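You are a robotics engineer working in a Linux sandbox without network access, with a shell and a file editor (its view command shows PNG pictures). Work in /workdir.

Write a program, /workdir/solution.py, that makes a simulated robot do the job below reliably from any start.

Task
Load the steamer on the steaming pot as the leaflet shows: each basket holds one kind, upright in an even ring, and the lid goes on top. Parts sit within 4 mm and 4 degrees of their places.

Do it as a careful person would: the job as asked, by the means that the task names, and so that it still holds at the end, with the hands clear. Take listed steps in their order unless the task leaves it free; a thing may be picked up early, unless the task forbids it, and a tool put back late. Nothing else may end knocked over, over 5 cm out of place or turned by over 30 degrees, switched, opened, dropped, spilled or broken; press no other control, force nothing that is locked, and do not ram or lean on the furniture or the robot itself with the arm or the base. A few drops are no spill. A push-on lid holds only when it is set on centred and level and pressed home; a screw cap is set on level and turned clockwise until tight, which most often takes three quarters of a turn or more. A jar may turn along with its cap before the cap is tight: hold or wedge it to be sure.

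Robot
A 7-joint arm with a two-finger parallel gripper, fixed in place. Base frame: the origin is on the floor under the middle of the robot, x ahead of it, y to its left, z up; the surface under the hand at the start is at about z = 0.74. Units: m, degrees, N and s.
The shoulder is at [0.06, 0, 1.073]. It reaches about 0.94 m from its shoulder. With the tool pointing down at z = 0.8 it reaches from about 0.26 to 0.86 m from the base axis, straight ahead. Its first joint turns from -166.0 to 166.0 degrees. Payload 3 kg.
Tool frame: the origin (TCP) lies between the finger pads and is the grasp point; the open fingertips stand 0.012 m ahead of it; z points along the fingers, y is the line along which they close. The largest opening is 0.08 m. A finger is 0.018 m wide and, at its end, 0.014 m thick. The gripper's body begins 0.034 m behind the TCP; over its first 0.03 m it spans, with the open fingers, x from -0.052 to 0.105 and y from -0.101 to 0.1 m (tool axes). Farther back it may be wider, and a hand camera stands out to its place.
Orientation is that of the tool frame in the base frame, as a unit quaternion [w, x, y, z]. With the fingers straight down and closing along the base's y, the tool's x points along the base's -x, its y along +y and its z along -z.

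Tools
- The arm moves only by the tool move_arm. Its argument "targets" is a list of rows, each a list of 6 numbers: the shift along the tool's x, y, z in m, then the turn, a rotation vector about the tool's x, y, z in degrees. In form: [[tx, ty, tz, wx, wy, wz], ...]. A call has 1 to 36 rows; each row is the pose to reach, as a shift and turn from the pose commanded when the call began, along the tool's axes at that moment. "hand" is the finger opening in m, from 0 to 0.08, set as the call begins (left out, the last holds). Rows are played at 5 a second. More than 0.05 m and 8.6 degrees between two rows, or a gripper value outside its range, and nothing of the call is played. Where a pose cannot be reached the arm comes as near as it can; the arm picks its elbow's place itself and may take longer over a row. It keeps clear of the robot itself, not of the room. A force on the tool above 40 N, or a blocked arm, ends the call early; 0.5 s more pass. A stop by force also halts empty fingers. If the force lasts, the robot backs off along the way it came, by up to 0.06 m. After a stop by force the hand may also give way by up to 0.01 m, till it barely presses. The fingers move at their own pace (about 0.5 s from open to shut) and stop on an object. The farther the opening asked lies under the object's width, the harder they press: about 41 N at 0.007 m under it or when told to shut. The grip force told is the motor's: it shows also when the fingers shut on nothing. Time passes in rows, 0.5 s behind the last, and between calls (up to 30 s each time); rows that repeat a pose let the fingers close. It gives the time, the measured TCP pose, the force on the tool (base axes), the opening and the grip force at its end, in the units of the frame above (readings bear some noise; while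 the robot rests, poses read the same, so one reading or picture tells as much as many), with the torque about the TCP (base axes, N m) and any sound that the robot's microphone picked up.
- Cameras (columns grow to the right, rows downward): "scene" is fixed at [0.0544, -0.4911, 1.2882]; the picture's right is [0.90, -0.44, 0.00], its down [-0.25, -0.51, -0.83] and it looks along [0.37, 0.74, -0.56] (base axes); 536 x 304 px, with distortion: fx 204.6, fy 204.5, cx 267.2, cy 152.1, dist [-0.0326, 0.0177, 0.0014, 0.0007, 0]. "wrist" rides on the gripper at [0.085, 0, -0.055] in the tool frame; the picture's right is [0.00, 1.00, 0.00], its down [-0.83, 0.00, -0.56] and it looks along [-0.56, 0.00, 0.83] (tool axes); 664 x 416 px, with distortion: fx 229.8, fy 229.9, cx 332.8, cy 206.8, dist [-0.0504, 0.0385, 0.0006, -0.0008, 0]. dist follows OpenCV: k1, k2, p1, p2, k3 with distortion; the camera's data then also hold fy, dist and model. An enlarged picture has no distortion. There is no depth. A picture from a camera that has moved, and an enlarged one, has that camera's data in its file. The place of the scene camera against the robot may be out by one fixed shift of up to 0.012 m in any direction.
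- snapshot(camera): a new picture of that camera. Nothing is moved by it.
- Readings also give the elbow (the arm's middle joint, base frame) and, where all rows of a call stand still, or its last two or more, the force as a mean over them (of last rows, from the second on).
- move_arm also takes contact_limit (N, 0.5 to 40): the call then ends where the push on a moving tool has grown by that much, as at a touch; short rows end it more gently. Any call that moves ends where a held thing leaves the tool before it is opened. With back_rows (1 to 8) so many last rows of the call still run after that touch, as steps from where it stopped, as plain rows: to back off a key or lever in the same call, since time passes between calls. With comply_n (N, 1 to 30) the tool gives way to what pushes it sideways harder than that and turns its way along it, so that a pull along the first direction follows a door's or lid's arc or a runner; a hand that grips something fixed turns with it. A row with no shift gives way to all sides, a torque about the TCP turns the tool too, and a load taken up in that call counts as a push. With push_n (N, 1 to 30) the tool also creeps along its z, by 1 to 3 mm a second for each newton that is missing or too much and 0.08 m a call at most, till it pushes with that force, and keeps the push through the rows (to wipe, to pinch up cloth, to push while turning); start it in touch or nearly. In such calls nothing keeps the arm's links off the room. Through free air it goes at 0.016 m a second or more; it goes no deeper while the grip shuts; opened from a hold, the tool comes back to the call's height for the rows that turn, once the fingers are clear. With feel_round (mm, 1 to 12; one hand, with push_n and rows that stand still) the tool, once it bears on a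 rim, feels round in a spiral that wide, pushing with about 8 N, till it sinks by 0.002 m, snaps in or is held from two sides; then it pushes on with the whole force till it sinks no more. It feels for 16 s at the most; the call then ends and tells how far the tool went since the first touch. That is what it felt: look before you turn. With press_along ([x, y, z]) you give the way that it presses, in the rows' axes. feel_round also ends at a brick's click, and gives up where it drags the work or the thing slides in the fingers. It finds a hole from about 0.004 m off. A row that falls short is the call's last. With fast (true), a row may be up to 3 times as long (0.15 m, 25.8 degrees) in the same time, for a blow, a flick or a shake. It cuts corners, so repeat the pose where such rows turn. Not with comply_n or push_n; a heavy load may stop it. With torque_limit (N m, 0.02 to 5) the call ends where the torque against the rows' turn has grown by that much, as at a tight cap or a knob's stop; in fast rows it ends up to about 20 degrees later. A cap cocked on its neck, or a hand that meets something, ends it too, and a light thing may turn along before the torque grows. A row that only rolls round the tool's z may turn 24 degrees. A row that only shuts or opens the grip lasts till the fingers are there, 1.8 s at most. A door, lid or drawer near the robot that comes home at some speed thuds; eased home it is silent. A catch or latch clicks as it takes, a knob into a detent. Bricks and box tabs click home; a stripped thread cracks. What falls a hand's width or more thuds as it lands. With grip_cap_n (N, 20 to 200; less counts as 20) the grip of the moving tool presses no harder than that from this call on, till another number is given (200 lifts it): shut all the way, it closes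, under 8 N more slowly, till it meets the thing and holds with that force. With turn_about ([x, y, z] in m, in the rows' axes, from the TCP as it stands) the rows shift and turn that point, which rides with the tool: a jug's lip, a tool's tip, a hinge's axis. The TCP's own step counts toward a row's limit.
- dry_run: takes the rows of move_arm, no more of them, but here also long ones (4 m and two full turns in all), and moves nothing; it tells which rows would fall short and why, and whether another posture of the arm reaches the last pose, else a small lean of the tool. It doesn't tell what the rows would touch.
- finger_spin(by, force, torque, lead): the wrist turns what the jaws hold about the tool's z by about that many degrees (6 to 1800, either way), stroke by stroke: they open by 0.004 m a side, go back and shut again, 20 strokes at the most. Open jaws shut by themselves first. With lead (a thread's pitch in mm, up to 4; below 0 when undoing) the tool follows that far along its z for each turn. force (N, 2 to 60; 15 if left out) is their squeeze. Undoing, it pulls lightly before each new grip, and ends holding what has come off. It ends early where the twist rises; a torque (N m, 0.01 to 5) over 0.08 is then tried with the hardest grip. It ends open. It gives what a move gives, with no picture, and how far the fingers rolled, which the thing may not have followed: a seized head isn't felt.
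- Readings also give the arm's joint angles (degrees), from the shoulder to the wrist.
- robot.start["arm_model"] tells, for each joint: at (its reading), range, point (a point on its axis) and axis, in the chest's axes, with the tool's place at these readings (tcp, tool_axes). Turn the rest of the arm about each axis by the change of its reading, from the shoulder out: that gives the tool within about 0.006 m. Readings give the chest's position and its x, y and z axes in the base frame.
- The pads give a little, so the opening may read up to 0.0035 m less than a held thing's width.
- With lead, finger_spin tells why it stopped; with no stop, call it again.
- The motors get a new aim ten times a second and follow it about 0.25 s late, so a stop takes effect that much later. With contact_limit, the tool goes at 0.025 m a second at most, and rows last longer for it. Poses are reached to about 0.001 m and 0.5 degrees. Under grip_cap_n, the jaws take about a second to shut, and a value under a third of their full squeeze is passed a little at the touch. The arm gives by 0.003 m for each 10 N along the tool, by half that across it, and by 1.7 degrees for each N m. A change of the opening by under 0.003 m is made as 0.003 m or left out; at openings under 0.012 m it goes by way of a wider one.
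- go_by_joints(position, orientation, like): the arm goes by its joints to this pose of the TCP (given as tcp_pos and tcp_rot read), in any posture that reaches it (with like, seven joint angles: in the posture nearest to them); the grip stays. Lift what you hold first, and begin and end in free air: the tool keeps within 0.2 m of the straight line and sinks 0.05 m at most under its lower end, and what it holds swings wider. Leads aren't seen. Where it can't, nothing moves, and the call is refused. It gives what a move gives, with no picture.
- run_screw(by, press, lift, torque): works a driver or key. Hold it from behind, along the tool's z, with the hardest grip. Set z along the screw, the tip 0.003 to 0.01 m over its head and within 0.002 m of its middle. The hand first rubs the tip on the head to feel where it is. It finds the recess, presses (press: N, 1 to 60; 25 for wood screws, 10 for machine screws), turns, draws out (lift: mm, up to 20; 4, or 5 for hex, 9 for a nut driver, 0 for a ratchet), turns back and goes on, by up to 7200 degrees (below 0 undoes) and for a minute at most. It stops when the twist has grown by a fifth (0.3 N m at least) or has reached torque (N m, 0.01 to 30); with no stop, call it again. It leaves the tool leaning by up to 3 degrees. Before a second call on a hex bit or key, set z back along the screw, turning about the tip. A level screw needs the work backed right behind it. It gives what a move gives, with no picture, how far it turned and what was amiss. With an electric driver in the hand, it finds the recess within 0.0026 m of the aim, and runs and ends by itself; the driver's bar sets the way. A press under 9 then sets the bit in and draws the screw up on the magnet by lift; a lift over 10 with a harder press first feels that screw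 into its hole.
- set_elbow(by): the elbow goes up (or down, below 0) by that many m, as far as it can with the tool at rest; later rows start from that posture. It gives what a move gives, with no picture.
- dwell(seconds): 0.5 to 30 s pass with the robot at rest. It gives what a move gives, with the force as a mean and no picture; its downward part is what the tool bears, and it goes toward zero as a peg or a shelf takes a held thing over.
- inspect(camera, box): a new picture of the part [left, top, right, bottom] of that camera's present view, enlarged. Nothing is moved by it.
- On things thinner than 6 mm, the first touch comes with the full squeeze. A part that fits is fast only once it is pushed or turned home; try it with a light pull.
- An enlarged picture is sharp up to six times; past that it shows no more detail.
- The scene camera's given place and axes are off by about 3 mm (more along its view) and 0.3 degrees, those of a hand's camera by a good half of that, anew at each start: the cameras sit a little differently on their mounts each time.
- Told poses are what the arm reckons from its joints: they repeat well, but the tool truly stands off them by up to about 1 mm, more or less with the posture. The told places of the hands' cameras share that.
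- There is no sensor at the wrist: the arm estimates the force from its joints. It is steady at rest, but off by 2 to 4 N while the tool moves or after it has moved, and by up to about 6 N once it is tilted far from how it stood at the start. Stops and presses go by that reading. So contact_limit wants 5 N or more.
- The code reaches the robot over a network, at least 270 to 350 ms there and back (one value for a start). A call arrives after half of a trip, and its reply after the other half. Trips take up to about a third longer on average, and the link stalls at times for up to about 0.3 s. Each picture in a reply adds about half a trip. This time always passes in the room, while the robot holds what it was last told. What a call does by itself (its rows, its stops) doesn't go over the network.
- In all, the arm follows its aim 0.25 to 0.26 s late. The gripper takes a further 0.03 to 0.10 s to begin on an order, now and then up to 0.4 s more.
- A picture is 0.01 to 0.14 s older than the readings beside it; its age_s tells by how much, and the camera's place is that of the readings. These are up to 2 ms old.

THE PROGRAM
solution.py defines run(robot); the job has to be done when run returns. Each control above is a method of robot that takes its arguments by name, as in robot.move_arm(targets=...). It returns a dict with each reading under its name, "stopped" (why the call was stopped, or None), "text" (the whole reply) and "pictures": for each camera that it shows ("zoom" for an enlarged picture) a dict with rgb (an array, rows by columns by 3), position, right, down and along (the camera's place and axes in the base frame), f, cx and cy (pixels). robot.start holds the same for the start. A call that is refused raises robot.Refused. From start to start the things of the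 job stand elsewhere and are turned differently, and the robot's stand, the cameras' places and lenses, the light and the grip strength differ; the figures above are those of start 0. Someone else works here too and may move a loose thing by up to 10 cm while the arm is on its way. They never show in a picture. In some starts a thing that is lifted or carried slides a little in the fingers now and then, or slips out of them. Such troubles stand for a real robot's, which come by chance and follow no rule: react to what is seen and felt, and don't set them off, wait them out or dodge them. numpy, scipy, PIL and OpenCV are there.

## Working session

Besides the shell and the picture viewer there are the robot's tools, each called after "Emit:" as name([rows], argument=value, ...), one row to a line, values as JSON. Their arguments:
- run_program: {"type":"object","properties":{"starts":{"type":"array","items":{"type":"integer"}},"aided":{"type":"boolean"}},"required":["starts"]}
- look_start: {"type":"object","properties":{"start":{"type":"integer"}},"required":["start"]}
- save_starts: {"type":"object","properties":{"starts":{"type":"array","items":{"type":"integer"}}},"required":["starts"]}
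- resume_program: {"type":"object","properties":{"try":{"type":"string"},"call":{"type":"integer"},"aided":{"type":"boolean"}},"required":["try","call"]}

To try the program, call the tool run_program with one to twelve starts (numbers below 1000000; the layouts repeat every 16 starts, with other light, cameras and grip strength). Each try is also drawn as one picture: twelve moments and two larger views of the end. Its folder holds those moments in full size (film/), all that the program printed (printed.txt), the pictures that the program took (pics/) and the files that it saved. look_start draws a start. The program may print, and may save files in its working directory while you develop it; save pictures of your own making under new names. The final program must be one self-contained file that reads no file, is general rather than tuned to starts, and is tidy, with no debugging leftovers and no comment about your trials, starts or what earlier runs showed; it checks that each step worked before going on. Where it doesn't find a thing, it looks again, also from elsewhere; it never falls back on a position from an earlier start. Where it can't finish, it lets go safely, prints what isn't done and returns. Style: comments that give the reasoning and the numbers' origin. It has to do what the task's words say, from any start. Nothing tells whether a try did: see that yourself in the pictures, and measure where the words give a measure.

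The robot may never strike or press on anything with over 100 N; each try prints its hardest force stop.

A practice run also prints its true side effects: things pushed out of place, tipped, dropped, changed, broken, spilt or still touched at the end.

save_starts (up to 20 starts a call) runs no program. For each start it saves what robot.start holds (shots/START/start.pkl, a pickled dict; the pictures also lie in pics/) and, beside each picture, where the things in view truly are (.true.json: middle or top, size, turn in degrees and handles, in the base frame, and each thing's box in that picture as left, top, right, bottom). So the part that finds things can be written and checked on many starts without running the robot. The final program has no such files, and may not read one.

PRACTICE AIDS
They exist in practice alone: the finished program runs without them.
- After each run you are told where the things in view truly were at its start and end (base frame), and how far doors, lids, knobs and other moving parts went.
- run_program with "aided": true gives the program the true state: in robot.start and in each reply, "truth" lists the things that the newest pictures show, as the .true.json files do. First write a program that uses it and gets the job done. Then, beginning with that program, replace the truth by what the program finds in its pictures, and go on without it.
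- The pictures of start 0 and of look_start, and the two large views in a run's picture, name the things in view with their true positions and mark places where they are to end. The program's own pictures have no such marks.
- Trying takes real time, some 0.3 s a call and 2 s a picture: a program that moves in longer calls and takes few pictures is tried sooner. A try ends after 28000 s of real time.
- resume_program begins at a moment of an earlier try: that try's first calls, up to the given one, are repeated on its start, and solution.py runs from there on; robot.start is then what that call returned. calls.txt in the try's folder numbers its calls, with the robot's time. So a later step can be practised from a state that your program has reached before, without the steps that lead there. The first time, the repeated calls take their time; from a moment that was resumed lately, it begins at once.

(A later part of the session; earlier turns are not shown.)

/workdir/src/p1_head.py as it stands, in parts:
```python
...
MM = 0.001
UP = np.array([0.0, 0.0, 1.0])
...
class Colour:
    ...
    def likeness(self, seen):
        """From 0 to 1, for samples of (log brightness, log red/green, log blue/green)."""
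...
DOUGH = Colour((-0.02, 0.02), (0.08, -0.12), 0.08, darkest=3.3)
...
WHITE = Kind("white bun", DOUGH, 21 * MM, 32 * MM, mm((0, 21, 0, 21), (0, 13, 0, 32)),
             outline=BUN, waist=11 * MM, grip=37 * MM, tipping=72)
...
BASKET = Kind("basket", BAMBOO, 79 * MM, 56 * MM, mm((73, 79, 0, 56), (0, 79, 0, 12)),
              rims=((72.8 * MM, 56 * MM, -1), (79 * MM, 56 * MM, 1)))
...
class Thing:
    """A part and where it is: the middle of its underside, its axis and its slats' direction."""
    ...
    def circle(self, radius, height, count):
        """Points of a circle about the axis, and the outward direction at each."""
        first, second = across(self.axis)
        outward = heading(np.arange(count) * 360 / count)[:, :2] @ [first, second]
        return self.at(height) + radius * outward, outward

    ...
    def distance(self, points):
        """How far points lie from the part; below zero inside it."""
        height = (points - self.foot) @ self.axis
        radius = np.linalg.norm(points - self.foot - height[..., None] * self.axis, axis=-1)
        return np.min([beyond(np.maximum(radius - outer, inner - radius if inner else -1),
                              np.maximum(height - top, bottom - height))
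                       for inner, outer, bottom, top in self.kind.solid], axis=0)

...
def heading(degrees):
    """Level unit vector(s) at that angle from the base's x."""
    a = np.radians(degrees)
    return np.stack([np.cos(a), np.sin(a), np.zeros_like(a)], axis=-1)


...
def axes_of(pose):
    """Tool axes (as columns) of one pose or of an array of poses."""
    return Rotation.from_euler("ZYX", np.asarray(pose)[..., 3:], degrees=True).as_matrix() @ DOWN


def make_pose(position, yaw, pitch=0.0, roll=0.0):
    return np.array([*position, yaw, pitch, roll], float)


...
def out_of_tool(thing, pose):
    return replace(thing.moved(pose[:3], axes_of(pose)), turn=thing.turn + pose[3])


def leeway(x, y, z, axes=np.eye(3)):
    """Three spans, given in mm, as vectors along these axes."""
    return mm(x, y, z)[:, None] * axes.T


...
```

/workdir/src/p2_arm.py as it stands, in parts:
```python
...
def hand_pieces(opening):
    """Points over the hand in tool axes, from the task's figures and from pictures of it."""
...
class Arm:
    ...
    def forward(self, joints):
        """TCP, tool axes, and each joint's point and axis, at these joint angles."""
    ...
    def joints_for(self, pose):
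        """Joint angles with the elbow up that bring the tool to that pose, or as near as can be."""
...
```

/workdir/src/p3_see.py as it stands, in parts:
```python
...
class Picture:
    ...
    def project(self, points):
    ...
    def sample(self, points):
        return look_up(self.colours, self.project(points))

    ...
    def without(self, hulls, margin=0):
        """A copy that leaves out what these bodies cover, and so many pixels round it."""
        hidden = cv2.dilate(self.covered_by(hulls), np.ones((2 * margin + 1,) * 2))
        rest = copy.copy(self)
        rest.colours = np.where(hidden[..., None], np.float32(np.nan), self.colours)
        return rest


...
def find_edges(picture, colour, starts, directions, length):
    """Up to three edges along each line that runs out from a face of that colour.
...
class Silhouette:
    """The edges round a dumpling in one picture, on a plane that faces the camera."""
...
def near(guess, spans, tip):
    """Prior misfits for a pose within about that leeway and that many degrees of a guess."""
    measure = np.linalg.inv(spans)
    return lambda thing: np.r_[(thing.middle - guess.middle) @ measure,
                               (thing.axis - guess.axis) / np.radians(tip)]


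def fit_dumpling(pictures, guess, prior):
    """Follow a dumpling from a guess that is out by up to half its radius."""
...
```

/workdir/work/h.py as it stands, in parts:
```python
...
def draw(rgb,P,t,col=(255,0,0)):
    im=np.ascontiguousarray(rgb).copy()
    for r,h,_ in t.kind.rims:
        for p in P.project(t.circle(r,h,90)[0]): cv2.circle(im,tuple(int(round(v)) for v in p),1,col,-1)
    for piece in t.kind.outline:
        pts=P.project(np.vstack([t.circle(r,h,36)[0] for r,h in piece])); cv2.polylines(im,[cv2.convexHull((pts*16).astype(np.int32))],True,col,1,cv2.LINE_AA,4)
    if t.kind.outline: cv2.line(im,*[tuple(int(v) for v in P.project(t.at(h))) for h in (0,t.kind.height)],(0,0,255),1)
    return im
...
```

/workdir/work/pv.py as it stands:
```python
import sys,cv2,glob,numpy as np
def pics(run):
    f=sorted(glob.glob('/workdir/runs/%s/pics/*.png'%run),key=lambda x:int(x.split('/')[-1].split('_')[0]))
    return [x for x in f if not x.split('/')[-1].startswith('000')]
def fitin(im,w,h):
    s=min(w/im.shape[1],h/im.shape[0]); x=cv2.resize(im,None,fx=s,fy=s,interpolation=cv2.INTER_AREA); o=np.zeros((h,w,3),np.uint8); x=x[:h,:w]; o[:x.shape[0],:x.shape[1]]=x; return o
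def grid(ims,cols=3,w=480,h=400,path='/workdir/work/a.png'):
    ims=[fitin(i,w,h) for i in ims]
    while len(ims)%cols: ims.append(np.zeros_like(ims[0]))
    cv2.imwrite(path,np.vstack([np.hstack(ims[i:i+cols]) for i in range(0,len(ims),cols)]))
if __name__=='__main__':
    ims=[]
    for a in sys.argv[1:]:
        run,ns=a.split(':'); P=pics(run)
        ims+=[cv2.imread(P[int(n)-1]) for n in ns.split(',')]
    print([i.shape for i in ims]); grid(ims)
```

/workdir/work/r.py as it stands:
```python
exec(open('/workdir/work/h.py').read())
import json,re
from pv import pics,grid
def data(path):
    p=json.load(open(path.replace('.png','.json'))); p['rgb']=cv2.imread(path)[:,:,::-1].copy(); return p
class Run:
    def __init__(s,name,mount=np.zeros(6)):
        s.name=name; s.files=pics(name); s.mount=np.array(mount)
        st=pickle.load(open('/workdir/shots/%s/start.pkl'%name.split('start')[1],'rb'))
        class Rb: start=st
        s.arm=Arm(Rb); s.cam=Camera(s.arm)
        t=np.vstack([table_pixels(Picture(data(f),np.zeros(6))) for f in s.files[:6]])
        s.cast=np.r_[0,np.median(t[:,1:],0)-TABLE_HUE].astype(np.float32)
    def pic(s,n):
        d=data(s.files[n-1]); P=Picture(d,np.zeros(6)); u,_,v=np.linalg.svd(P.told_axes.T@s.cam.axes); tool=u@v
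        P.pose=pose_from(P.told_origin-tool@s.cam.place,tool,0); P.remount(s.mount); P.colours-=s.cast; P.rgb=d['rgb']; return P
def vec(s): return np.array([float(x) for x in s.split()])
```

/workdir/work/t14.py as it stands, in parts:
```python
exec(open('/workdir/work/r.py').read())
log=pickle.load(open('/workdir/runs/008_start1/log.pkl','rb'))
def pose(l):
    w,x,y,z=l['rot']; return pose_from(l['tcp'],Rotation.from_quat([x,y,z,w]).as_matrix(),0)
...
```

```bash
cd /workdir; cat > work/lg.sh <<'E'
# lg.sh RUN [from] [to]: the log without routine lines
grep -v " confirm " runs/$1/dev.txt | awk -v a=${2:-0} -v b=${3:-99999} '$1+0>=a && $1+0<=b || /^   /' | sed 's/ J \[.*//; s/true tilt/tt/; s/  */ /g' | cut -c1-${W:-190}
E
sh work/lg.sh 017_start4 | grep -v "measure basket\|let go" | cut -c1-170 | head -90
```

```text
 78.5 c43 p20 SURVEY h 740.2 mount [-0.9 -0.9 2.2 -0.6 1.6 -0.6] pot [320.8 399.3 740.2] tilt 0.0 turn -46.6 | err [-0.2 0.3 0.2] tt 0 yaw -46.0 
 l(-76,656)0.91 b(244,596)0.85 b(68,484)0.81 b(180,848)0.73 w(408,56)0.81 w(368,112)0.76 w(480,276)0.74 w(260,224)0.62 g(620,252)0.94 g(556,320)0.94 g(356,192)0.92 g(184,
 90.5 c48 p22 measure white [261.8 219.2 740.1] tilt 0.1 turn 0.0 ag 1.00 | err [0.8 0.2 0.1] tt 0 yaw -43.0
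 104.9 c56 p24 took [262.2 218.7 758. 127. -5. 0. ] open 56 gap 37.4 F 2.1 Fs [2.2, 2.7] mid [0.4 0. 3.8]
 139.8 c73 p28 took [194.3 651.2 781. 40. 0. 0. ] open 30 gap 6.1 F 35.1 Fs [34.9, 35.1] mid [ 0.2 -75.6 15.7]
 142.9 c75 p29 held: mid [ -1.1 -75.3 16.6] axis [ -0.6 -0.6 -57.3] basket [319.8 399.9 820.6] tilt 0.9 turn -46.5 ag 0.93 F 34.8 | err [-0.8 -0.2 -0.4] tt 1 yaw -46.0
 158.1 c84 p31 STACKED [-0.2 -0.3 51.9] turn 0.6
 166.6 c88 p33 RING 
 176.2 c93 p35 measure white [480.4 275.5 750.2] tilt 0.1 turn 0.0 ag 1.00 | err [0.3 0.5 0.2] tt 0 yaw -102.0
 189.6 c101 p37 took [480.3 275.5 766.2 -13.8 0. 0. ] open 56 gap 37.4 F 3.0 Fs [2.9, 2.4] mid [-0.1 -0. 1.8]
 193.2 c103 p38 held: mid [-0.1 -0. 1.8] axis [ -0.5 -0.1 -57.3] white [361.9 398.7 855.6] tilt 0.9 turn 13.0 ag 0.95 F 2.6 | err [ 0.1 -0.3 -0.4] tt 1 yaw -89.0
 209.5 c111 p40 RING [-0.3 1. 0. ] t0
 218.8 c116 p42 measure white [443.2 192.7 750.2] tilt 0.1 turn -10.4 ag 1.00 | err [ 0.2 -0.4 0.2] tt 0 yaw -52.0
 232.3 c125 p44 took [443.2 192.7 766.2 43. 0. 0. ] open 56 gap 37.2 F 2.0 Fs [2.3, 2.7] mid [-0.5 -0. 1.4]
 236.7 c127 p45 held: mid [-0.5 0. 1.2] axis [ -0. 0.2 -57.3] white [321.2 439.1 854.2] tilt 0.3 turn 35.9 ag 0.66 F 3.1 | err [ 0.1 -0.9 0.2] tt 0 yaw -6.0
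 252.9 c136 p47 RING [-0.1 1.3 0.2] t0 [0. 0.2 0.2] t0
 264.2 c142 p49 measure white [370.2 112.4 740.3] tilt 0.1 turn 0.0 ag 0.93 | err [0.2 0.3 0.3] tt 0 yaw -57.0
 285.8 c151 p51 took [370.2 112.3 756.3 205.6 0. 0. ] open 48 gap 37.2 F 2.4 Fs [2.4, 2.8] mid [1. 0. 1.6]
 296.9 c155 p52 held: mid [0.9 0. 1.7] axis [ -0.5 0.3 -57.3] white [279.8 399.5 854.9] tilt 0.6 turn -206.5 ag 0.91 F 2.7 | err [-0. -0.5 -0.1] tt 0 yaw 96.0
 312.0 c163 p54 RING [ 0. -0. 0.4] t0 [ 0.4 -1. 0.8] t0 [-0.1 1. 0.2] t0
 321.3 c167 p56 measure white [410.5 56.4 740.3] tilt 0.1 turn 0.0 ag 1.00 | err [ 0.5 -0.7 0.3] tt 0 yaw -23.0
 333.2 c175 p58 took [410.5 56.4 756.3 43.2 0. 0. ] open 56 gap 37.4 F 2.5 Fs [3.4, 2.4] mid [0.5 0. 1.8]
 338.0 c177 p59 held: mid [0.5 0. 2. ] axis [ -0.5 0.2 -57.3] white [320.7 356.8 856.1] tilt 0.3 turn 45.9 ag 0.94 F 1.7 | err [ 0.7 -1.1 0.1] tt 1 yaw 22.0
 353.5 c185 p61 RING [ 0.5 -0.7 0.8] t0 [-0.2 1.3 0.4] t0 [0.1 0.4 0.6] t0 [-0. 0.1 0.4] t0
 381.4 c200 p65 took [ -1.3 482.4 781. 90. 0. 0. ] open 30 gap 6.1 F 34.4 Fs [35.2, 35.1] mid [ 0.9 -75.8 16.1]
 385.8 c202 p66 held: mid [ 0.5 -75.5 16.8] axis [ -0.4 -0.6 -57.3] basket [320.2 399.4 869.2] tilt 1.0 turn -46.5 ag 1.00 F 35.3 | err [-0.8 -0. 0.2] tt 1 yaw -46.0
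 401.1 c211 p68 STACKED [ 0.5 0.2 100.2] turn -0.2
 409.4 c215 p70 RING 
 416.4 c219 p72 measure green [181.7 324.3 740.2] tilt 0.1 turn 0.0 ag 1.00 | err [-0.3 0.3 0.7] tt 0 yaw -52.0
 432.6 c228 p74 took [181.1 323.2 757.6 57.7 -10. 0. ] open 52 gap 33.7 F 2.9 Fs [2.8, 2.8] mid [-0.2 -0. 5.1]
 448.9 c237 p76 measure green [108.1 379.9 740.1] tilt 0.2 turn -5.1 ag 1.00 | err [ 0.1 -0.1 -0.4] tt 0 yaw -57.0
 461.6 c245 p78 took [108.1 379.9 755.6 143.2 0. 0. ] open 52 gap 34.3 F 1.8 Fs [1.8, 2.3] mid [1.2 0. 2.6]
 467.6 c248 p79 held: mid [ 1.2 -0. 2.2] axis [ -1. -0. -57.3] green [363.7 398.3 903. ] tilt 1.0 turn 29.7 ag 0.94 F 2.3 | err [ 0.5 -0.6 0.5] tt 1 yaw -22.0
 484.1 c257 p81 RING [-0. 0.5 -0.8] t0
 493.1 c261 p83 measure green [358.3 192.5 749.9] tilt 0.1 turn 0.0 ag 1.00 | err [0.3 0.5 0.4] tt 0 yaw -138.0
 506.6 c270 p85 took [358.3 192.5 767.4 -6.1 0. 0. ] open 52 gap 33.7 F 1.8 Fs [4.7, 2.6] mid [0.5 0. 4.4]
 513.1 c273 p86 held: mid [0.4 0. 4.5] axis [ -0.5 -0.2 -57.3] green [323.3 439.8 903.8] tilt 0.3 turn 94.6 ag 0.94 F 2.2 | err [ 0.3 -0.2 0.3] tt 0 yaw -44.0
 528.3 c281 p88 RING [-0.6 -0.6 -0.9] t0 [-0.1 0.5 -0.9] t0
 536.7 c285 p90 measure green [556.1 318.2 750.2] tilt 0.0 turn 0.0 ag 1.00 | err [0.1 0.2 0.7] tt 0 yaw 80.0
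 543.3 c291 p92 stopped stopped in row 1: the held thing left the tool; the commande F 0.0 gap 0.0338
 548.6 c293 p92 took [556.1 318.2 765.7 134.8 0. 0. ] open 52 gap 34.3 F 1.5 Fs [1.7] mid [1.1 0. 3.1]
 556.3 c296 p93 held: mid [1.1 0. 2.8] axis [ -1. 0.1 -57.3] green [279.9 401. 903.1] tilt 1.0 turn -136.6 ag 0.88 F 1.4 | err [-0.8 -0. 0.6] tt 0 yaw -56.0
 571.1 c304 p95 RING [-0.2 -0.5 -0.8] t0 [ 0.7 -0.4 -0.4] t0 [ 0.3 0.8 -0.8] t0
 581.8 c309 p97 measure green [620.2 252.5 750.2] tilt 0.1 turn 0.0 ag 1.00 | err [0.2 0.5 0.7] tt 0 yaw 94.0
 594.3 c317 p99 took [620.2 252.5 765.7 40. 0. 0. ] open 52 gap 33.5 F 3.4 Fs [3.4, 3.0] mid [ 0.9 -0. 2.4]
 599.1 c319 p100 held: mid [0.8 0. 2.3] axis [ -1.1 0.3 -57.3] green [320. 357.3 903.5] tilt 1.1 turn 48.0 ag 0.94 F 3.3 | err [-0. -0.4 -0. ] tt 0 yaw 142.0
 614.4 c327 p102 RING [ 0.6 -0.6 -0.8] t0 [ 0.5 0.7 -0.5] t0 [-0.5 -0.8 -0.7] t0 [ 0.1 0.6 -0.6] t0
 638.6 c339 p106 took [167.5 777.2 781.7 170. 0. 0. ] open 30 gap 6.3 F 35.2 Fs [35.2, 34.9] mid [ 0.5 -74.8 16.8]
 643.5 c341 p107 held: mid [ 0. -74.9 17.9] axis [ -0.7 -0.8 -57.3] basket [322.1 398.4 914.2] tilt 1.1 turn -46.1 ag 0.94 F 35.2 | err [-0.5 -0.2 0.2] tt 1 yaw -46.0
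 659.0 c350 p109 STACKED [ 0.7 0.9 147.9] turn 0.9
 667.5 c354 p111 RING 
 677.9 c360 p113 measure yellow [312.8 140.7 740.4] tilt 0.0 turn 0.0 ag 0.99 | err [-0.3 -0.3 0.9] tt 0 yaw 67.0
 691.5 c369 p115 took [313.1 140.9 757.4 215. -5. 0. ] open 45 gap 27.9 F 3.2 Fs [0.2, 3.6, 4.1] mid [0.5 0. 3.3]
 702.0 c372 p116 held: mid [ 0.5 -0. 3. ] axis [ -5.4 -0. -57. ] yellow [358.2 394.6 951. ] tilt 0.1 turn -224.8 ag 0.91 F 3.5 | err [ 0.2 -0.3 0.5] tt 0 yaw -157.0
 717.5 c380 p118 RING [-0.7 -0.5 1.3] t0
 726.0 c384 p120 measure yellow [543.2 183.9 750.5] tilt 0.0 turn 0.0 ag 1.00 | err [ 0.2 -0.1 1. ] tt 0 yaw 170.0
 738.1 c392 p122 took [543.2 183.9 767.5 37.8 0. 0. ] open 45 gap 28.2 F 1.5 Fs [1.7, 1.7] mid [0.2 0. 3.8]
 743.3 c394 p123 held: mid [0.1 0. 3.3] axis [ 0.2 -0.2 -57.3] yellow [341.5 436.9 951.7] tilt 0.6 turn 24.0 ag 0.88 F 1.7 | err [-0.5 -1.3 1.2] tt 0 yaw -163.0
 758.4 c402 p125 RING [0.2 0.5 1.3] t0 [-0.8 -0.1 1.3] t0
 768.6 c407 p127 measure yellow [452. 108.2 750.3] tilt 0.0 turn 0.0 ag 0.99 | err [-0. 0.2 0.8] tt 0 yaw -50.0
 782.3 c416 p129 took [452. 108.2 767.3 102.8 0. 0. ] open 45 gap 27.9 F 3.6 Fs [3.4, 3.8] mid [0.9 0. 2.9]
 789.0 c419 p130 held: mid [0.8 0. 2.7] axis [ -0.3 0.3 -57.3] yellow [294.5 428.3 951.3] tilt 0.6 turn 31.6 ag 0.88 F 3.5 | err [ 0.4 -0.8 0.8] tt 0 yaw -20.0
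 804.2 c427 p132 fit_lying ag 0.03 yellow [313.9 432.6 900.3] tilt 0.0 turn 0.0
 815.7 c431 p134 fit_lying ag 0.02 yellow [313.9 432.6 900.3] tilt 0.0 turn 0.0
 815.7 c431 p134 RING [-1.4 -0.4 1.4] t0 [-0.8 0.2 2.2] t0 [-0.4 0.3 1.7] t0
 828.8 c437 p136 measure yellow [539.9 98.6 750.6] tilt 0.1 turn 0.0 ag 0.97 
 842.0 c446 p138 took [539.9 98.6 767.6 63.5 0. 0. ] open 45 gap 27.9 F 3.7 Fs [3.1, 3.2] mid [-0. 0. 3.4]
 849.7 c450 p139 held: mid [-0.1 -0. 3.3] axis [ -0. 0.3 -57.3] yellow [284.8 382.7 951.6] tilt 0.5 turn -37.2 ag 0.88 F 3.0 
 864.8 c458 p141 fit_lying ag 0.46 yellow [335.3 422.5 925.5] tilt 77.8 turn 0.0
 864.8 c458 p141 fit_lying ag 0.00 yellow [317.4 432.3 899.8] tilt 0.0 turn 0.0
 880.5 c466 p145 fit_lying ag 0.00 yellow [317.4 432.3 899.8] tilt 0.0 turn 0.0
 880.5 c466 p145 RING [-0.3 0.7 0.9] t0 [0.9 0.6 1.7] t0 [0.4 0.3 0.7] t0 [-0.5 -0.3 1.6] t0
 890.5 c470 p147 measure yellow [673.1 434.3 740.1] tilt 0.0 turn 0.0 ag 1.00 | err [0.1 0.3 0.6] tt 0 yaw 30.0
 910.6 c479 p149 took [673.7 433.7 757. 135.3 -10. 0. ] open 45 gap 27.7 F 2.3 Fs [3.6, 2.5] mid [ 0.8 -0. 3.4]
 917.3 c482 p150 held: mid [0.8 0. 2.8] axis [ -9.6 -0.2 -56.5] yellow [329. 350.2 950.8] tilt 0.4 turn -36.4 ag 0.71 F 2.8 | err [0.1 0.2 0.3] tt 0 yaw -6.0
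 932.4 c490 p152 fit_lying ag 0.04 yellow [305.8 376.5 900.1] tilt 0.0 turn 0.0
 932.4 c490 p152 fit_lying ag 0.00 yellow [377.8 392.5 900.1] tilt 0.0 turn 0.0
 958.2 c501 p156 fit_lying ag 0.00 yellow [305.8 376.5 900.1] tilt 0.0 turn 0.0
 968.7 c507 p158 fit_lying ag 0.00 yellow [377.8 392.5 900.1] tilt 0.0 turn 0.0
 968.7 c507 p158 RING [-14.1 7.6 17.7] t92 [-0. -0.2 0.3] t0 [-0.7 0.4 1.3] t0 [-0.1 0.5 0.9] t0 [0.2 0.8 1.6] t0
 976.1 c512 p160 measure yellow [361.2 393.2 900.5] tilt 0.1 turn 0.0 ag 0.68 | err [0.2 0.2 1. ] tt 0 yaw -157.0
 995.2 c520 p162 took [361.6 393.2 917.5 -5.4 5. 0. ] open 37 gap 28.4 F 2.8 Fs [2.0, 2.5] mid [ 1. -0. 2.9]
 996.4 c522 p163 held: mid [1. 0. 2.8] axis [ 4.9 0.1 -57.1] yellow [366.5 393.2 950.3] tilt 0.3 turn -4.4 ag 0.85 F 2.7 | err [-0.5 0.1 0.8] tt 1 yaw -162.0
1011.6 c530 p165 RING [-0. -0. 1.4] t0 [0.3 0.1 1.7] t0 [1.3 0.5 1.9] t0 [ 0.4 -0.2 2. ] t0 [ 0. -0. 2.2] t0
1027.7 c536 p167 measure lid [-82.7 658.7 739.2] tilt 0.0 turn 0.0 ag 0.93 
1040.1 c544 p169 took [-82.7 658.7 788.2 250. 0. 0. ] open 50 gap 27.5 F 35.0 Fs [34.9, 34.9] mid [-0.1 1.2 23. ]
1047.4 c547 p170 held: mid [-1.2 0.6 22.9] axis [ 0.6 0.7 -57.3] lid [320.9 397.9 965.6] tilt 1.1 turn -0.3 ag 0.88 F 35.3 
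1062.1 c556 p172 measure lid [320.9 400.6 934.9] tilt 0.0 turn -0.3 ag 1.00 
1062.1 c556 p172 STACKED [ 0.2 1.3 194.7] turn 46.3
```

View /workdir/runs/017_start4/film.png

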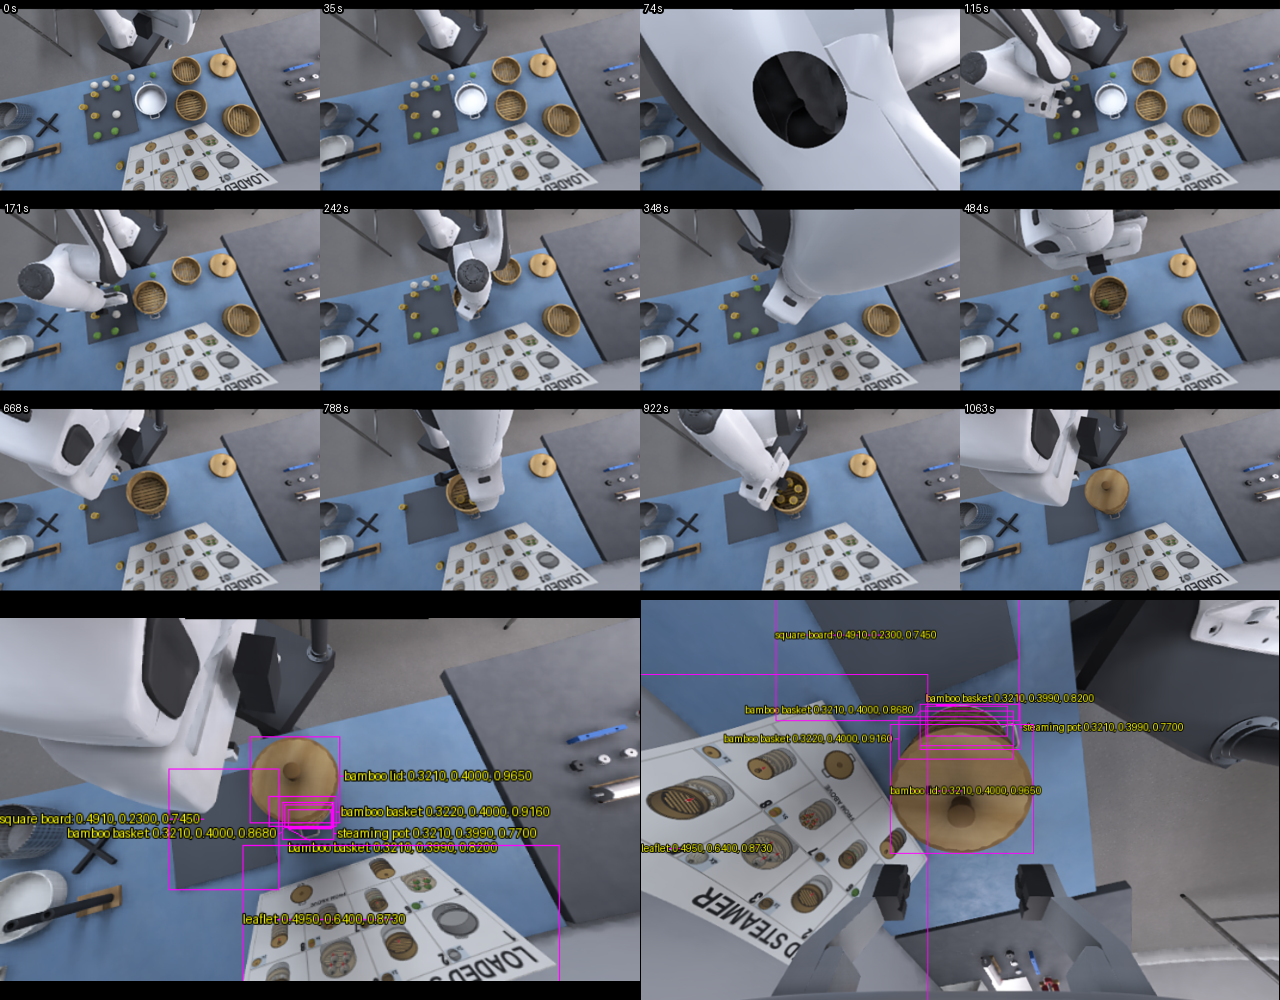

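```bash
cd /workdir && W=200 sh work/lg.sh 017_start2 | grep -v "measure basket" | sed -n '12,48p'; grep -n "STOP\|SETBACK" runs/017_start2/dev.txt | cut -c1-330
```

```text
 192.9 c99 p37 took [506.1 362.4 765.7 12. 0. 0. ] open 56 gap 37.7 F 2.5 Fs [2.8, 2.5] mid [-0.1 0. 1.1]
 196.1 c101 p38 held: mid [-2.4 0.3 5.1] axis [ 14.4 0.4 -55.5] white [393.5 451.3 850.5] tilt 14.8 turn -9.1 ag 0.82 F 2.4 | err [ 2.4 0.3 -4. ] tt 0 yaw 14.0
 208.2 c106 p38 let go [611. 347.7 771.2 2.2 15. 0. ] white [612.2 347.8 750.8] tilt 0.6 turn -9.6 | err [4.3 0.9 0.8] tt 0 yaw 13.0
 213.9 c110 p40 measure white [607.3 347.4 749.5] tilt 0.1 turn -9.6 ag 1.00 | err [-0.7 0.4 -0.5] tt 0 yaw 13.0
 226.4 c118 p42 took [607.3 347.4 765.5 93.9 0. 0. ] open 56 gap 38.0 F 2.6 Fs [4.2, 2.1] mid [-0.2 0. 1.2]
 231.4 c120 p43 held: mid [-2.3 0.1 4.6] axis [ 14. -1.5 -55.6] white [392.6 452.6 851.3] tilt 14.3 turn -101.0 ag 0.79 F 2.3 | err [ 1.7 -0. -4.2] tt 0 yaw -78.0
 243.6 c125 p43 let go [611. 347.8 771. 2.2 15. 0. ] white [611.4 349.4 752. ] tilt 1.6 turn -101.0 | err [ 6.7 -1. 2. ] tt 0 yaw -82.0
 249.5 c129 p45 measure white [604.9 350.5 749.4] tilt 0.1 turn -101.0 ag 1.00 | err [-0.1 0.5 -0.6] tt 0 yaw -82.0
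 262.2 c137 p47 took [604.9 350.5 765.4 92.9 0. 0. ] open 56 gap 37.7 F 3.3 Fs [2.7, 3.2] mid [-0.9 -0. 1.7]
 267.5 c139 p48 held: mid [-3.5 0.2 5.3] axis [ 14. -1.1 -55.6] white [394.1 451.6 852.1] tilt 14.2 turn -191.2 ag 0.90 F 3.2 | err [ 2.2 0.1 -4.4] tt 0 yaw -172.0
 279.7 c144 p48 let go [610. 347.8 771.8 2.2 15. 0. ] white [612.6 348.6 752.2] tilt 1.5 turn -191.4 | err [5.9 0.3 2.2] tt 0 yaw -176.0
 285.4 c148 p50 measure white [607. 348.7 749.6] tilt 0.1 turn -191.4 ag 1.00 | err [-0. 0.7 -0.4] tt 0 yaw -176.0
 299.1 c157 p52 took [607. 348.7 765.6 87.7 0. 0. ] open 56 gap 37.1 F 3.3 Fs [3.4, 3.1] mid [-0.5 0. 2.1]
 304.2 c159 p53 held: mid [-2.9 0.2 5.9] axis [ 14.1 -0.2 -55.5] white [393.8 452.1 851.4] tilt 14.6 turn -277.0 ag 0.79 F 3.0 | err [ 2.8 0.9 -4.1] tt 0 yaw 98.0
 316.1 c164 p53 let go [610.7 347.7 772.1 2.2 15. 0. ] white [612. 348.4 751.5] tilt 0.7 turn -276.7 | err [6.1 1.4 1.5] tt 0 yaw 101.0
 321.8 c168 p55 measure white [606.1 347.1 749.6] tilt 0.0 turn -276.7 ag 1.00 | err [ 0.1 0.1 -0.4] tt 0 yaw 101.0
 329.5 c174 p57 stopped stopped in row 1: the held thing left the tool; the commande F 0.1 gap 0.0339
 335.4 c176 p57 took [606.1 347.1 765.6 95.6 0. 0. ] open 56 gap 37.7 F 2.2 Fs [1.8] mid [-0.3 0. 1.1]
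 340.4 c178 p58 held: mid [-2.7 0.2 4.6] axis [ 14.2 -0.1 -55.5] white [394. 451.9 851.6] tilt 14.2 turn -369.8 ag 0.87 F 2.7 | err [ 2. 0.7 -3.9] tt 0 yaw 8.0
 352.6 c183 p58 let go [610.6 347.8 770.8 2.2 15. 0. ] white [611.8 348.3 751.7] tilt 0.7 turn -370.1 | err [6. 1.2 1.7] tt 0 yaw 7.0
 352.6 c183 p58 SETBACK a white bun will not stand up ag 0.87
 412.3 c215 p72 SURVEY h 739.6 mount [-3.1 1. 1.4 -2.1 0.3 -1.1] pot [345.8 449.6 739.6] tilt 0.0 turn -43.1 | err [-0.2 0.6 -0.4] tt 0 yaw -43.0 
 l(-40,648)0.88 b(132,820)0.84 b(256,668)0.74 w(480,192)0.81 w(448,264)0.75 w(608,348)0.74 w(316,220)0.65 g(632,208)0.90 g(528,124)0.89 g(756,228)0.72 g(188,360)0.71 y(556,424)0.81 y(692,304)0.79 y(55
 421.8 c219 p74 RING 
 430.7 c224 p76 measure white [448.6 265.4 749.5] tilt 0.2 turn 0.0 ag 1.00 | err [-0.4 0.3 -0.5] tt 0 yaw -85.0
 445.4 c233 p78 took [448.6 265.3 765.5 -3.7 0. 0. ] open 56 gap 37.1 F 3.2 Fs [2.8, 3.2] mid [-0.1 0. 1.5]
 448.9 c235 p79 held: mid [-3. 0.2 5.1] axis [ 4.8 8.9 -56.4] white [391.8 450. 850.1] tilt 10.4 turn 6.1 ag 0.82 F 3.2 | err [ 2.3 0.5 -4.2] tt 1 yaw -79.0
 456.3 c239 p79 let go [384.5 451.4 826.2 2.2 0. 0. ] white [388.6 449.4 806.4] tilt 9.9 turn 6.1 | err [2.2 0.8 2.2] tt 0 yaw -79.0
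 471.1 c247 p83 RING [-3.4 0.4 0.4] t0
 477.3 c251 p85 measure white [384.2 451.6 803.7] tilt 0.1 turn 0.0 ag 0.93 | err [-0.8 0.6 -0.3] tt 0 yaw -79.0
 494.4 c258 p86 took [384.2 451.6 819.7 180.8 0. 0. ] open 48 gap 37.4 F 2.4 Fs [3.4, 2.5] mid [-0.2 -0. 2.1]
 495.6 c260 p87 held: mid [-0.1 0.1 3.1] axis [ 0.8 0.5 -57.3] white [387.5 451.6 853.1] tilt 0.8 turn 1.1 ag 1.00 F 2.4 | err [-1.3 0.5 -0.9] tt 0 yaw -78.0
 503.1 c264 p87 let go [387.6 451.5 822.1 182.2 0. 0. ] white [387.6 451.1 804.8] tilt 0.8 turn 1.1 | err [-0.2 0. 0.8] tt 0 yaw -78.0
 511.0 c268 p89 RING [-0.2 0.1 1.3] t0
 519.0 c272 p91 measure white [318.6 217.3 739.3] tilt 0.1 turn 0.0 ag 1.00 | err [-0.4 0.3 -0.7] tt 0 yaw -160.0
 531.5 c280 p93 took [318.6 217.3 755.3 168.6 0. 0. ] open 56 gap 38.0 F 2.6 Fs [4.7, 2.6] mid [-0. 0. 1.]
 535.8 c282 p94 held: mid [-0. 0.1 1.5] axis [ 0.2 0.1 -57.3] white [345.2 492. 853.5] tilt 0.3 turn -76.3 ag 0.92 F 2.9 | err [ 0.2 1. -0.5] tt 0 yaw 124.0
49: 352.6 c183 p58 SETBACK a white bun will not stand up ag 0.87
155: 972.7 c509 p164 STOP stopped in row 5: the arm was blocked (forearm on something outside); the commanded pose is now the measured one goal [555.7 424.9 766.4  83.    0.    0. ] at [557.9 426.4 789.6  82.9  -0.5  -0.5] [28.5, 42.4, 12.8, 101.8, -14.5, 36.6, -33.2] [-1.0, -0.5, 0.6] 'the forearm leant on something, up to 28 N
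156: 972.7 c509 p164 SETBACK the arm stopped: stopped in row 5: the arm was blocked (forearm on something outside); the commanded pose is now the measured one ag 0.99
164:1061.6 c552 p182 STOP stopped in row 6: the arm was blocked (forearm on something outside); the commanded pose is now the measured one goal [556.  424.9 766.6   6.9   0.    0. ] at [561.  428.7 788.7   6.6  -0.7   1. ] [54.3, 43.2, -14.7, 101.1, 17.4, 36.7, 23.0] [-0.7, 0.8, 1.5] 'the forearm leant on something, up to 44 N|h
165:1061.6 c552 p182 SETBACK the arm stopped: stopped in row 6: the arm was blocked (forearm on something outside); the commanded pose is now the measured one ag 0.99
173:1155.3 c597 p201 STOP stopped in row 6: the arm was blocked (forearm on something outside); the commanded pose is now the measured one goal [555.9 424.6 766.7  10.5   0.    0. ] at [561.7 428.7 787.    9.9  -0.8   1.2] [58.2, 44.3, -19.0, 100.7, 22.8, 37.4, 16.4] [-1.3, 1.5, 1.4] 'the forearm leant on something, up to 46 N|h
174:1155.3 c597 p201 SETBACK the arm stopped: stopped in row 6: the arm was blocked (forearm on something outside); the commanded pose is now the measured one ag 1.00
182:1249.6 c643 p220 STOP stopped in row 5: the arm was blocked (forearm on something outside); the commanded pose is now the measured one goal [555.9 424.8 766.8   4.4   0.    0. ] at [556.2 424.6 787.7   4.1   0.1   0.1] [48.9, 41.9, -8.8, 102.0, 10.0, 36.8, 30.1] [-0.6, 1.0, 1.1] 'the forearm leant on something, up to 15 N|ha
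183:1249.6 c643 p220 SETBACK the arm stopped: stopped in row 5: the arm was blocked (forearm on something outside); the commanded pose is now the measured one ag 0.97
191:1337.6 c686 p238 STOP stopped in row 5: the arm was blocked (forearm on something outside); the commanded pose is now the measured one goal [556.1 424.7 766.6   9.5   0.    0. ] at [562.6 427.1 788.3   9.2  -1.2   0.9] [58.7, 44.2, -19.5, 101.0, 22.8, 37.2, 17.0] [-0.7, 0.7, 0.2] 'the forearm leant on something, up to 45 N|h
192:1337.6 c686 p238 SETBACK the arm stopped: stopped in row 5: the arm was blocked (forearm on something outside); the commanded pose is now the measured one ag 0.99
```

```bash
cd /workdir && python3 work/pv.py 017_start4:151,152,153,154,159,160
```

```text
[(415, 664, 3), (415, 664, 3), (415, 664, 3), (415, 664, 3), (415, 664, 3), (415, 664, 3)]
```

View /workdir/work/a.png

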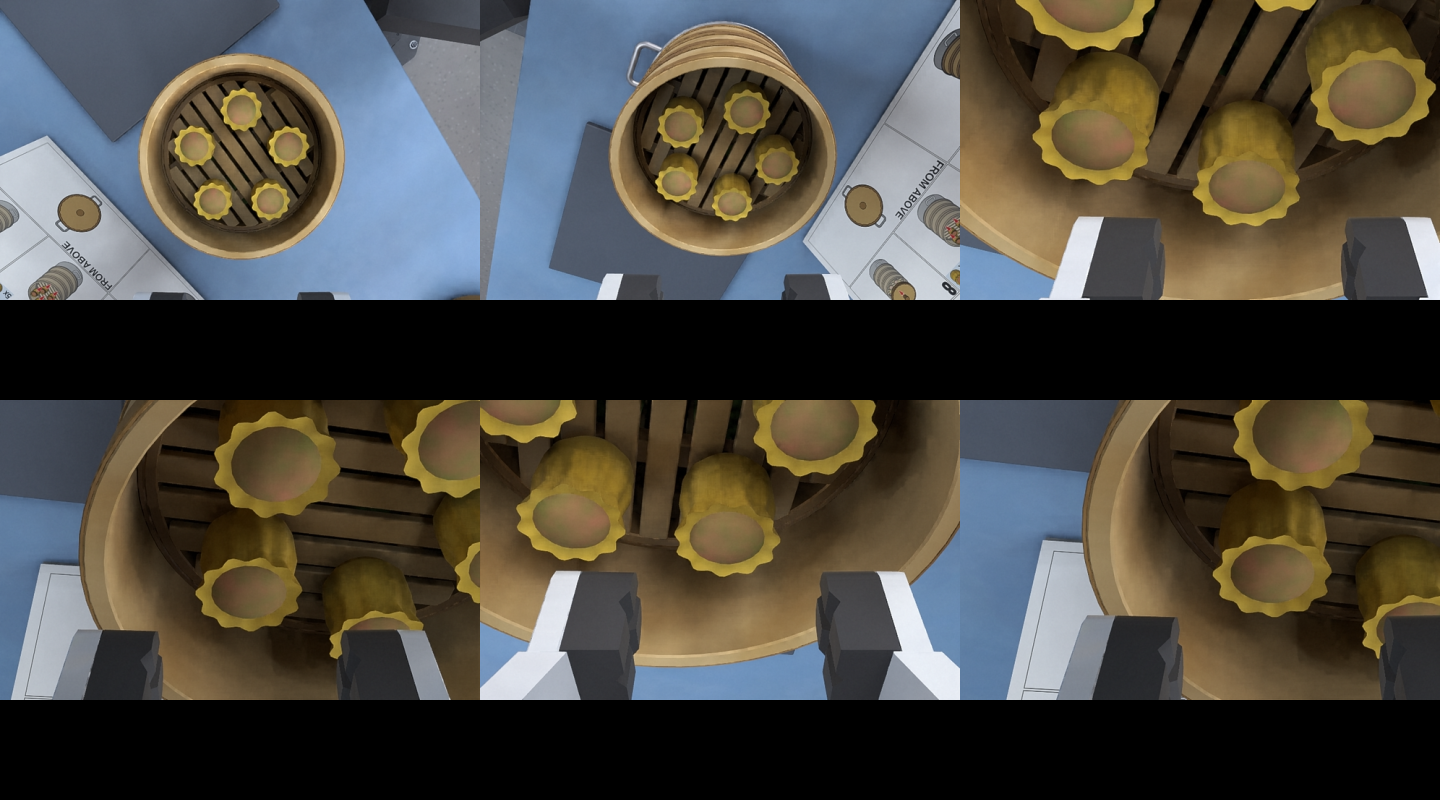

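```bash
cd /workdir && cat > work/t15.py <<'E'
exec(open('/workdir/work/r.py').read())
R=Run('017_start2',np.array([-3.1,1,1.4,-2.1,.3,-1.1])*MM)
ims=[]
for n,mid,gap in ((38,(-.1,0,1.1),37.7),(79,(-.1,0,1.5),37.1),(94,(0,0,1),38)):
    P=R.pic(n); held=Thing(WHITE,np.array(mid)*MM+[0,0,.45*WHITE.height],-UP); g=out_of_tool(held,P.pose)
    Q=P.without([P.pose[:3] + piece[piece[:, 2] > -45 * MM] @ axes_of(P.pose).T for piece in hand_pieces(gap*MM - 4 * MM)[:5]], 7)
    f,ag=fit_dumpling([Q],g,near(g,leeway(.1,.1,.3,axes_of(P.pose)),1)); print(n,ag)
    im=draw(P.rgb,P,f); s=Silhouette(Q,f)
    out=heading(np.arange(72)*5.)[:,:2]@s.plane; out=out[np.isfinite(Q.sample(f.middle+WHITE.radius*out)[:,0])]
    pl,_=find_edges(Q,DOUGH,f.middle+.25*WHITE.radius*out,out,1.1*WHITE.radius+.01)
    for p in P.project(pl.reshape(-1,3)): cv2.circle(im,tuple(int(v) for v in p),2,(0,255,0),-1)
    ims.append(im[:,:,::-1]); ims.append(np.repeat((DOUGH.likeness(Q.colours)*255).astype(np.uint8)[...,None],3,2))
grid(ims,2,664,415)
E
python3 work/t15.py
```

```text
38 0.5945945945945946
79 0.5945945945945946
94 0.9210526315789473
```

View /workdir/work/a.png

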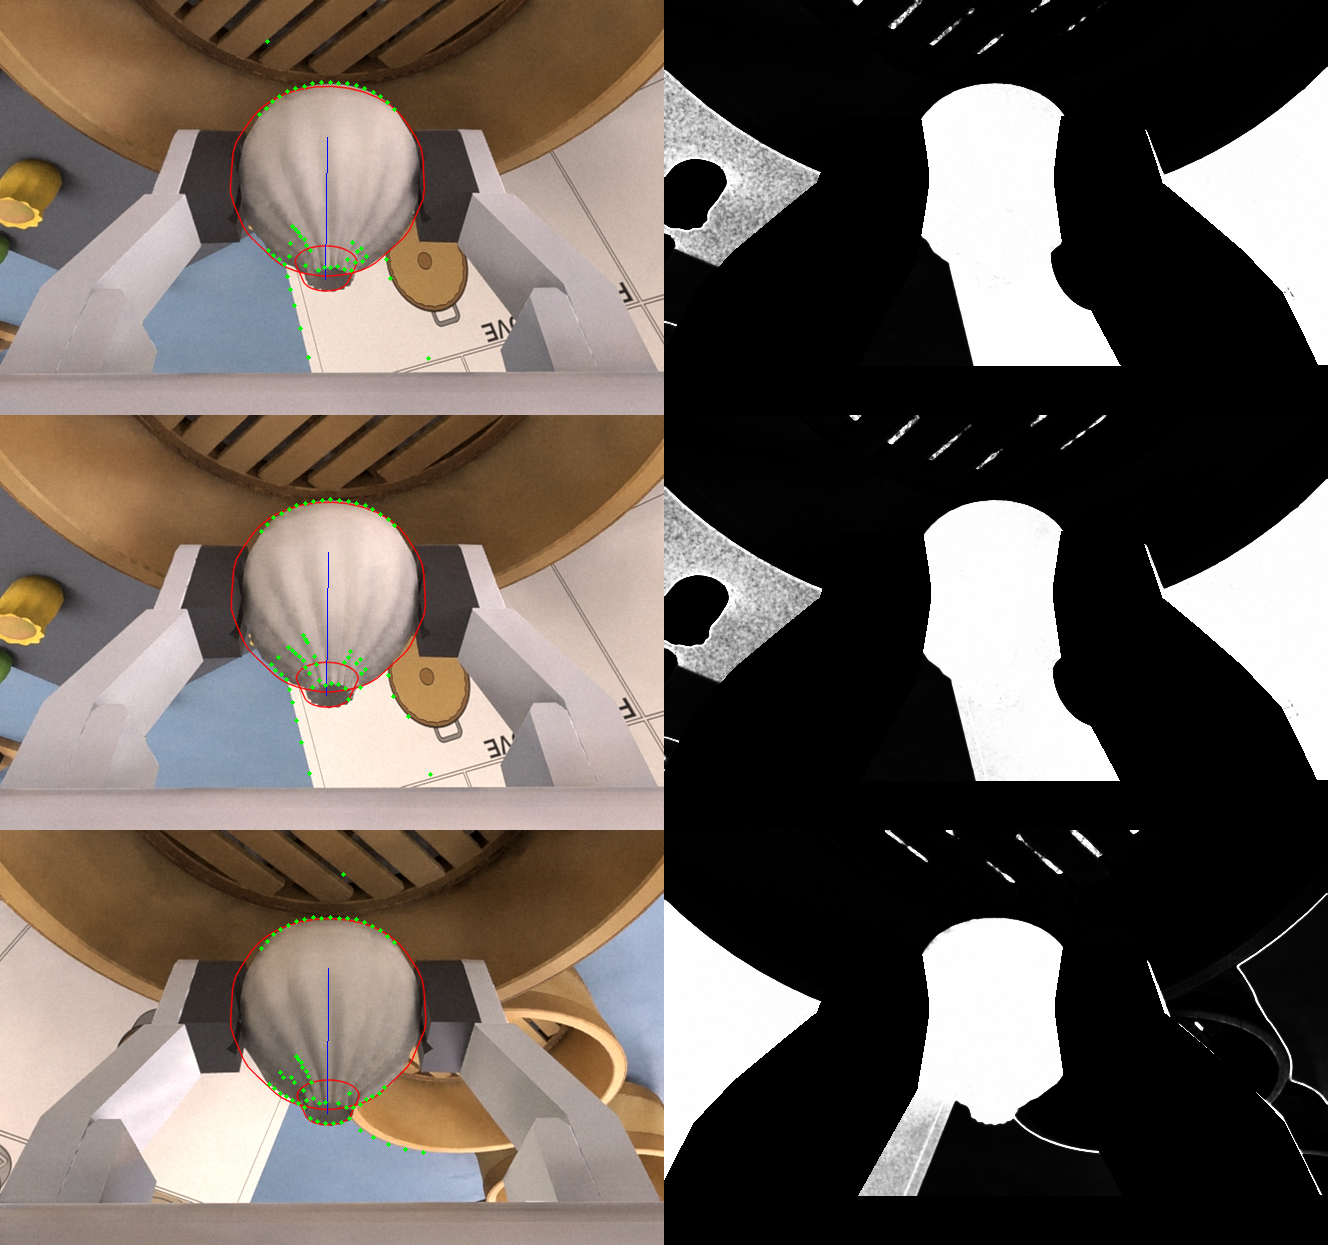

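```bash
cd /workdir && cat > work/t16.py <<'E'
exec(open('/workdir/work/r.py').read())
R=Run('017_start2'); arm=R.arm
print(arm.model['axis'],arm.model['at'])
stack=[Thing(BASKET,np.array([.3465,.450,z]),UP) for z in (.792,.84,.888)]
for j in ([28.5, 42.4, 12.8, 101.8, -14.5, 36.6, -33.2],[54.3, 43.2, -14.7, 101.1, 17.4, 36.7, 23.0],[58.2, 44.3, -19.0, 100.7, 22.8, 37.4, 16.4],[48.9, 41.9, -8.8, 102.0, 10.0, 36.8, 30.1],[58.7, 44.2, -19.5, 101.0, 22.8, 37.2, 17.0]):
    tcp,ax,P,A=arm.forward(np.array(j)); W=P[5]; f=A[4]*np.sign(A[4]@(W-P[3])); left=A[5]
    rim=stack[-1].circle(.079,.056,360)[0]
    loc=(rim-W)@np.array([left,f,np.cross(left,f)]).T*1e3
    d=[min(b.distance(W+s*left-k*f) for b in stack)*1e3 for s,k in ((0,0),(.085,0),(.085,.05),(.08,.1),(.08,.15),(.05,.2),(0,.25))]
    print(tcp*1e3,'left',left,np.round(d),loc[np.argmin(np.linalg.norm(loc-[85,0,0],axis=1))])
pose=make_pose([.556,.4247,.788],7); print(arm.joints_for(pose))
E
python3 work/t16.py; python3 work/pv.py 017_start2:164; cp runs/017_start2/film.png work/b.png
```

```text
[[ 0.    0.    1.  ]
 [-0.57  0.82  0.  ]
 [-0.19 -0.13  0.97]
 [-0.57  0.82 -0.  ]
 [ 0.65  0.45 -0.62]
 [-0.57  0.82 -0.  ]
 [ 0.    0.   -1.  ]] [ 34.86 -13.57   0.03 141.7   -0.03  51.82  34.81]
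[558.36 426.99 789.56] left [-0.76  0.65 -0.  ] [112.  54.  92. 132. 174. 224. 284.] [100.47  37.34  35.21]
[561.46 428.44 788.39] left [-0.49  0.87  0.01] [ 89.  53.  90. 131. 171. 208. 256.] [91.03 31.54 41.79]
[562.13 428.63 787.06] left [-0.44  0.9   0.02] [ 85.  53.  89. 130. 170. 205. 250.] [90.79 28.04 44.35]
[556.32 425.03 788.07] left [-0.56  0.83  0.  ] [ 93.  52.  91. 132. 172. 212. 264.] [91.23 35.97 37.31]
[562.04 427.67 787.76] left [-0.44  0.9   0.01] [ 85.  52.  89. 130. 170. 205. 251.] [90.84 28.76 43.25]
[ 40.58  41.4   -0.   102.24  -0.01  36.36  33.58]
[(415, 664, 3)]
```

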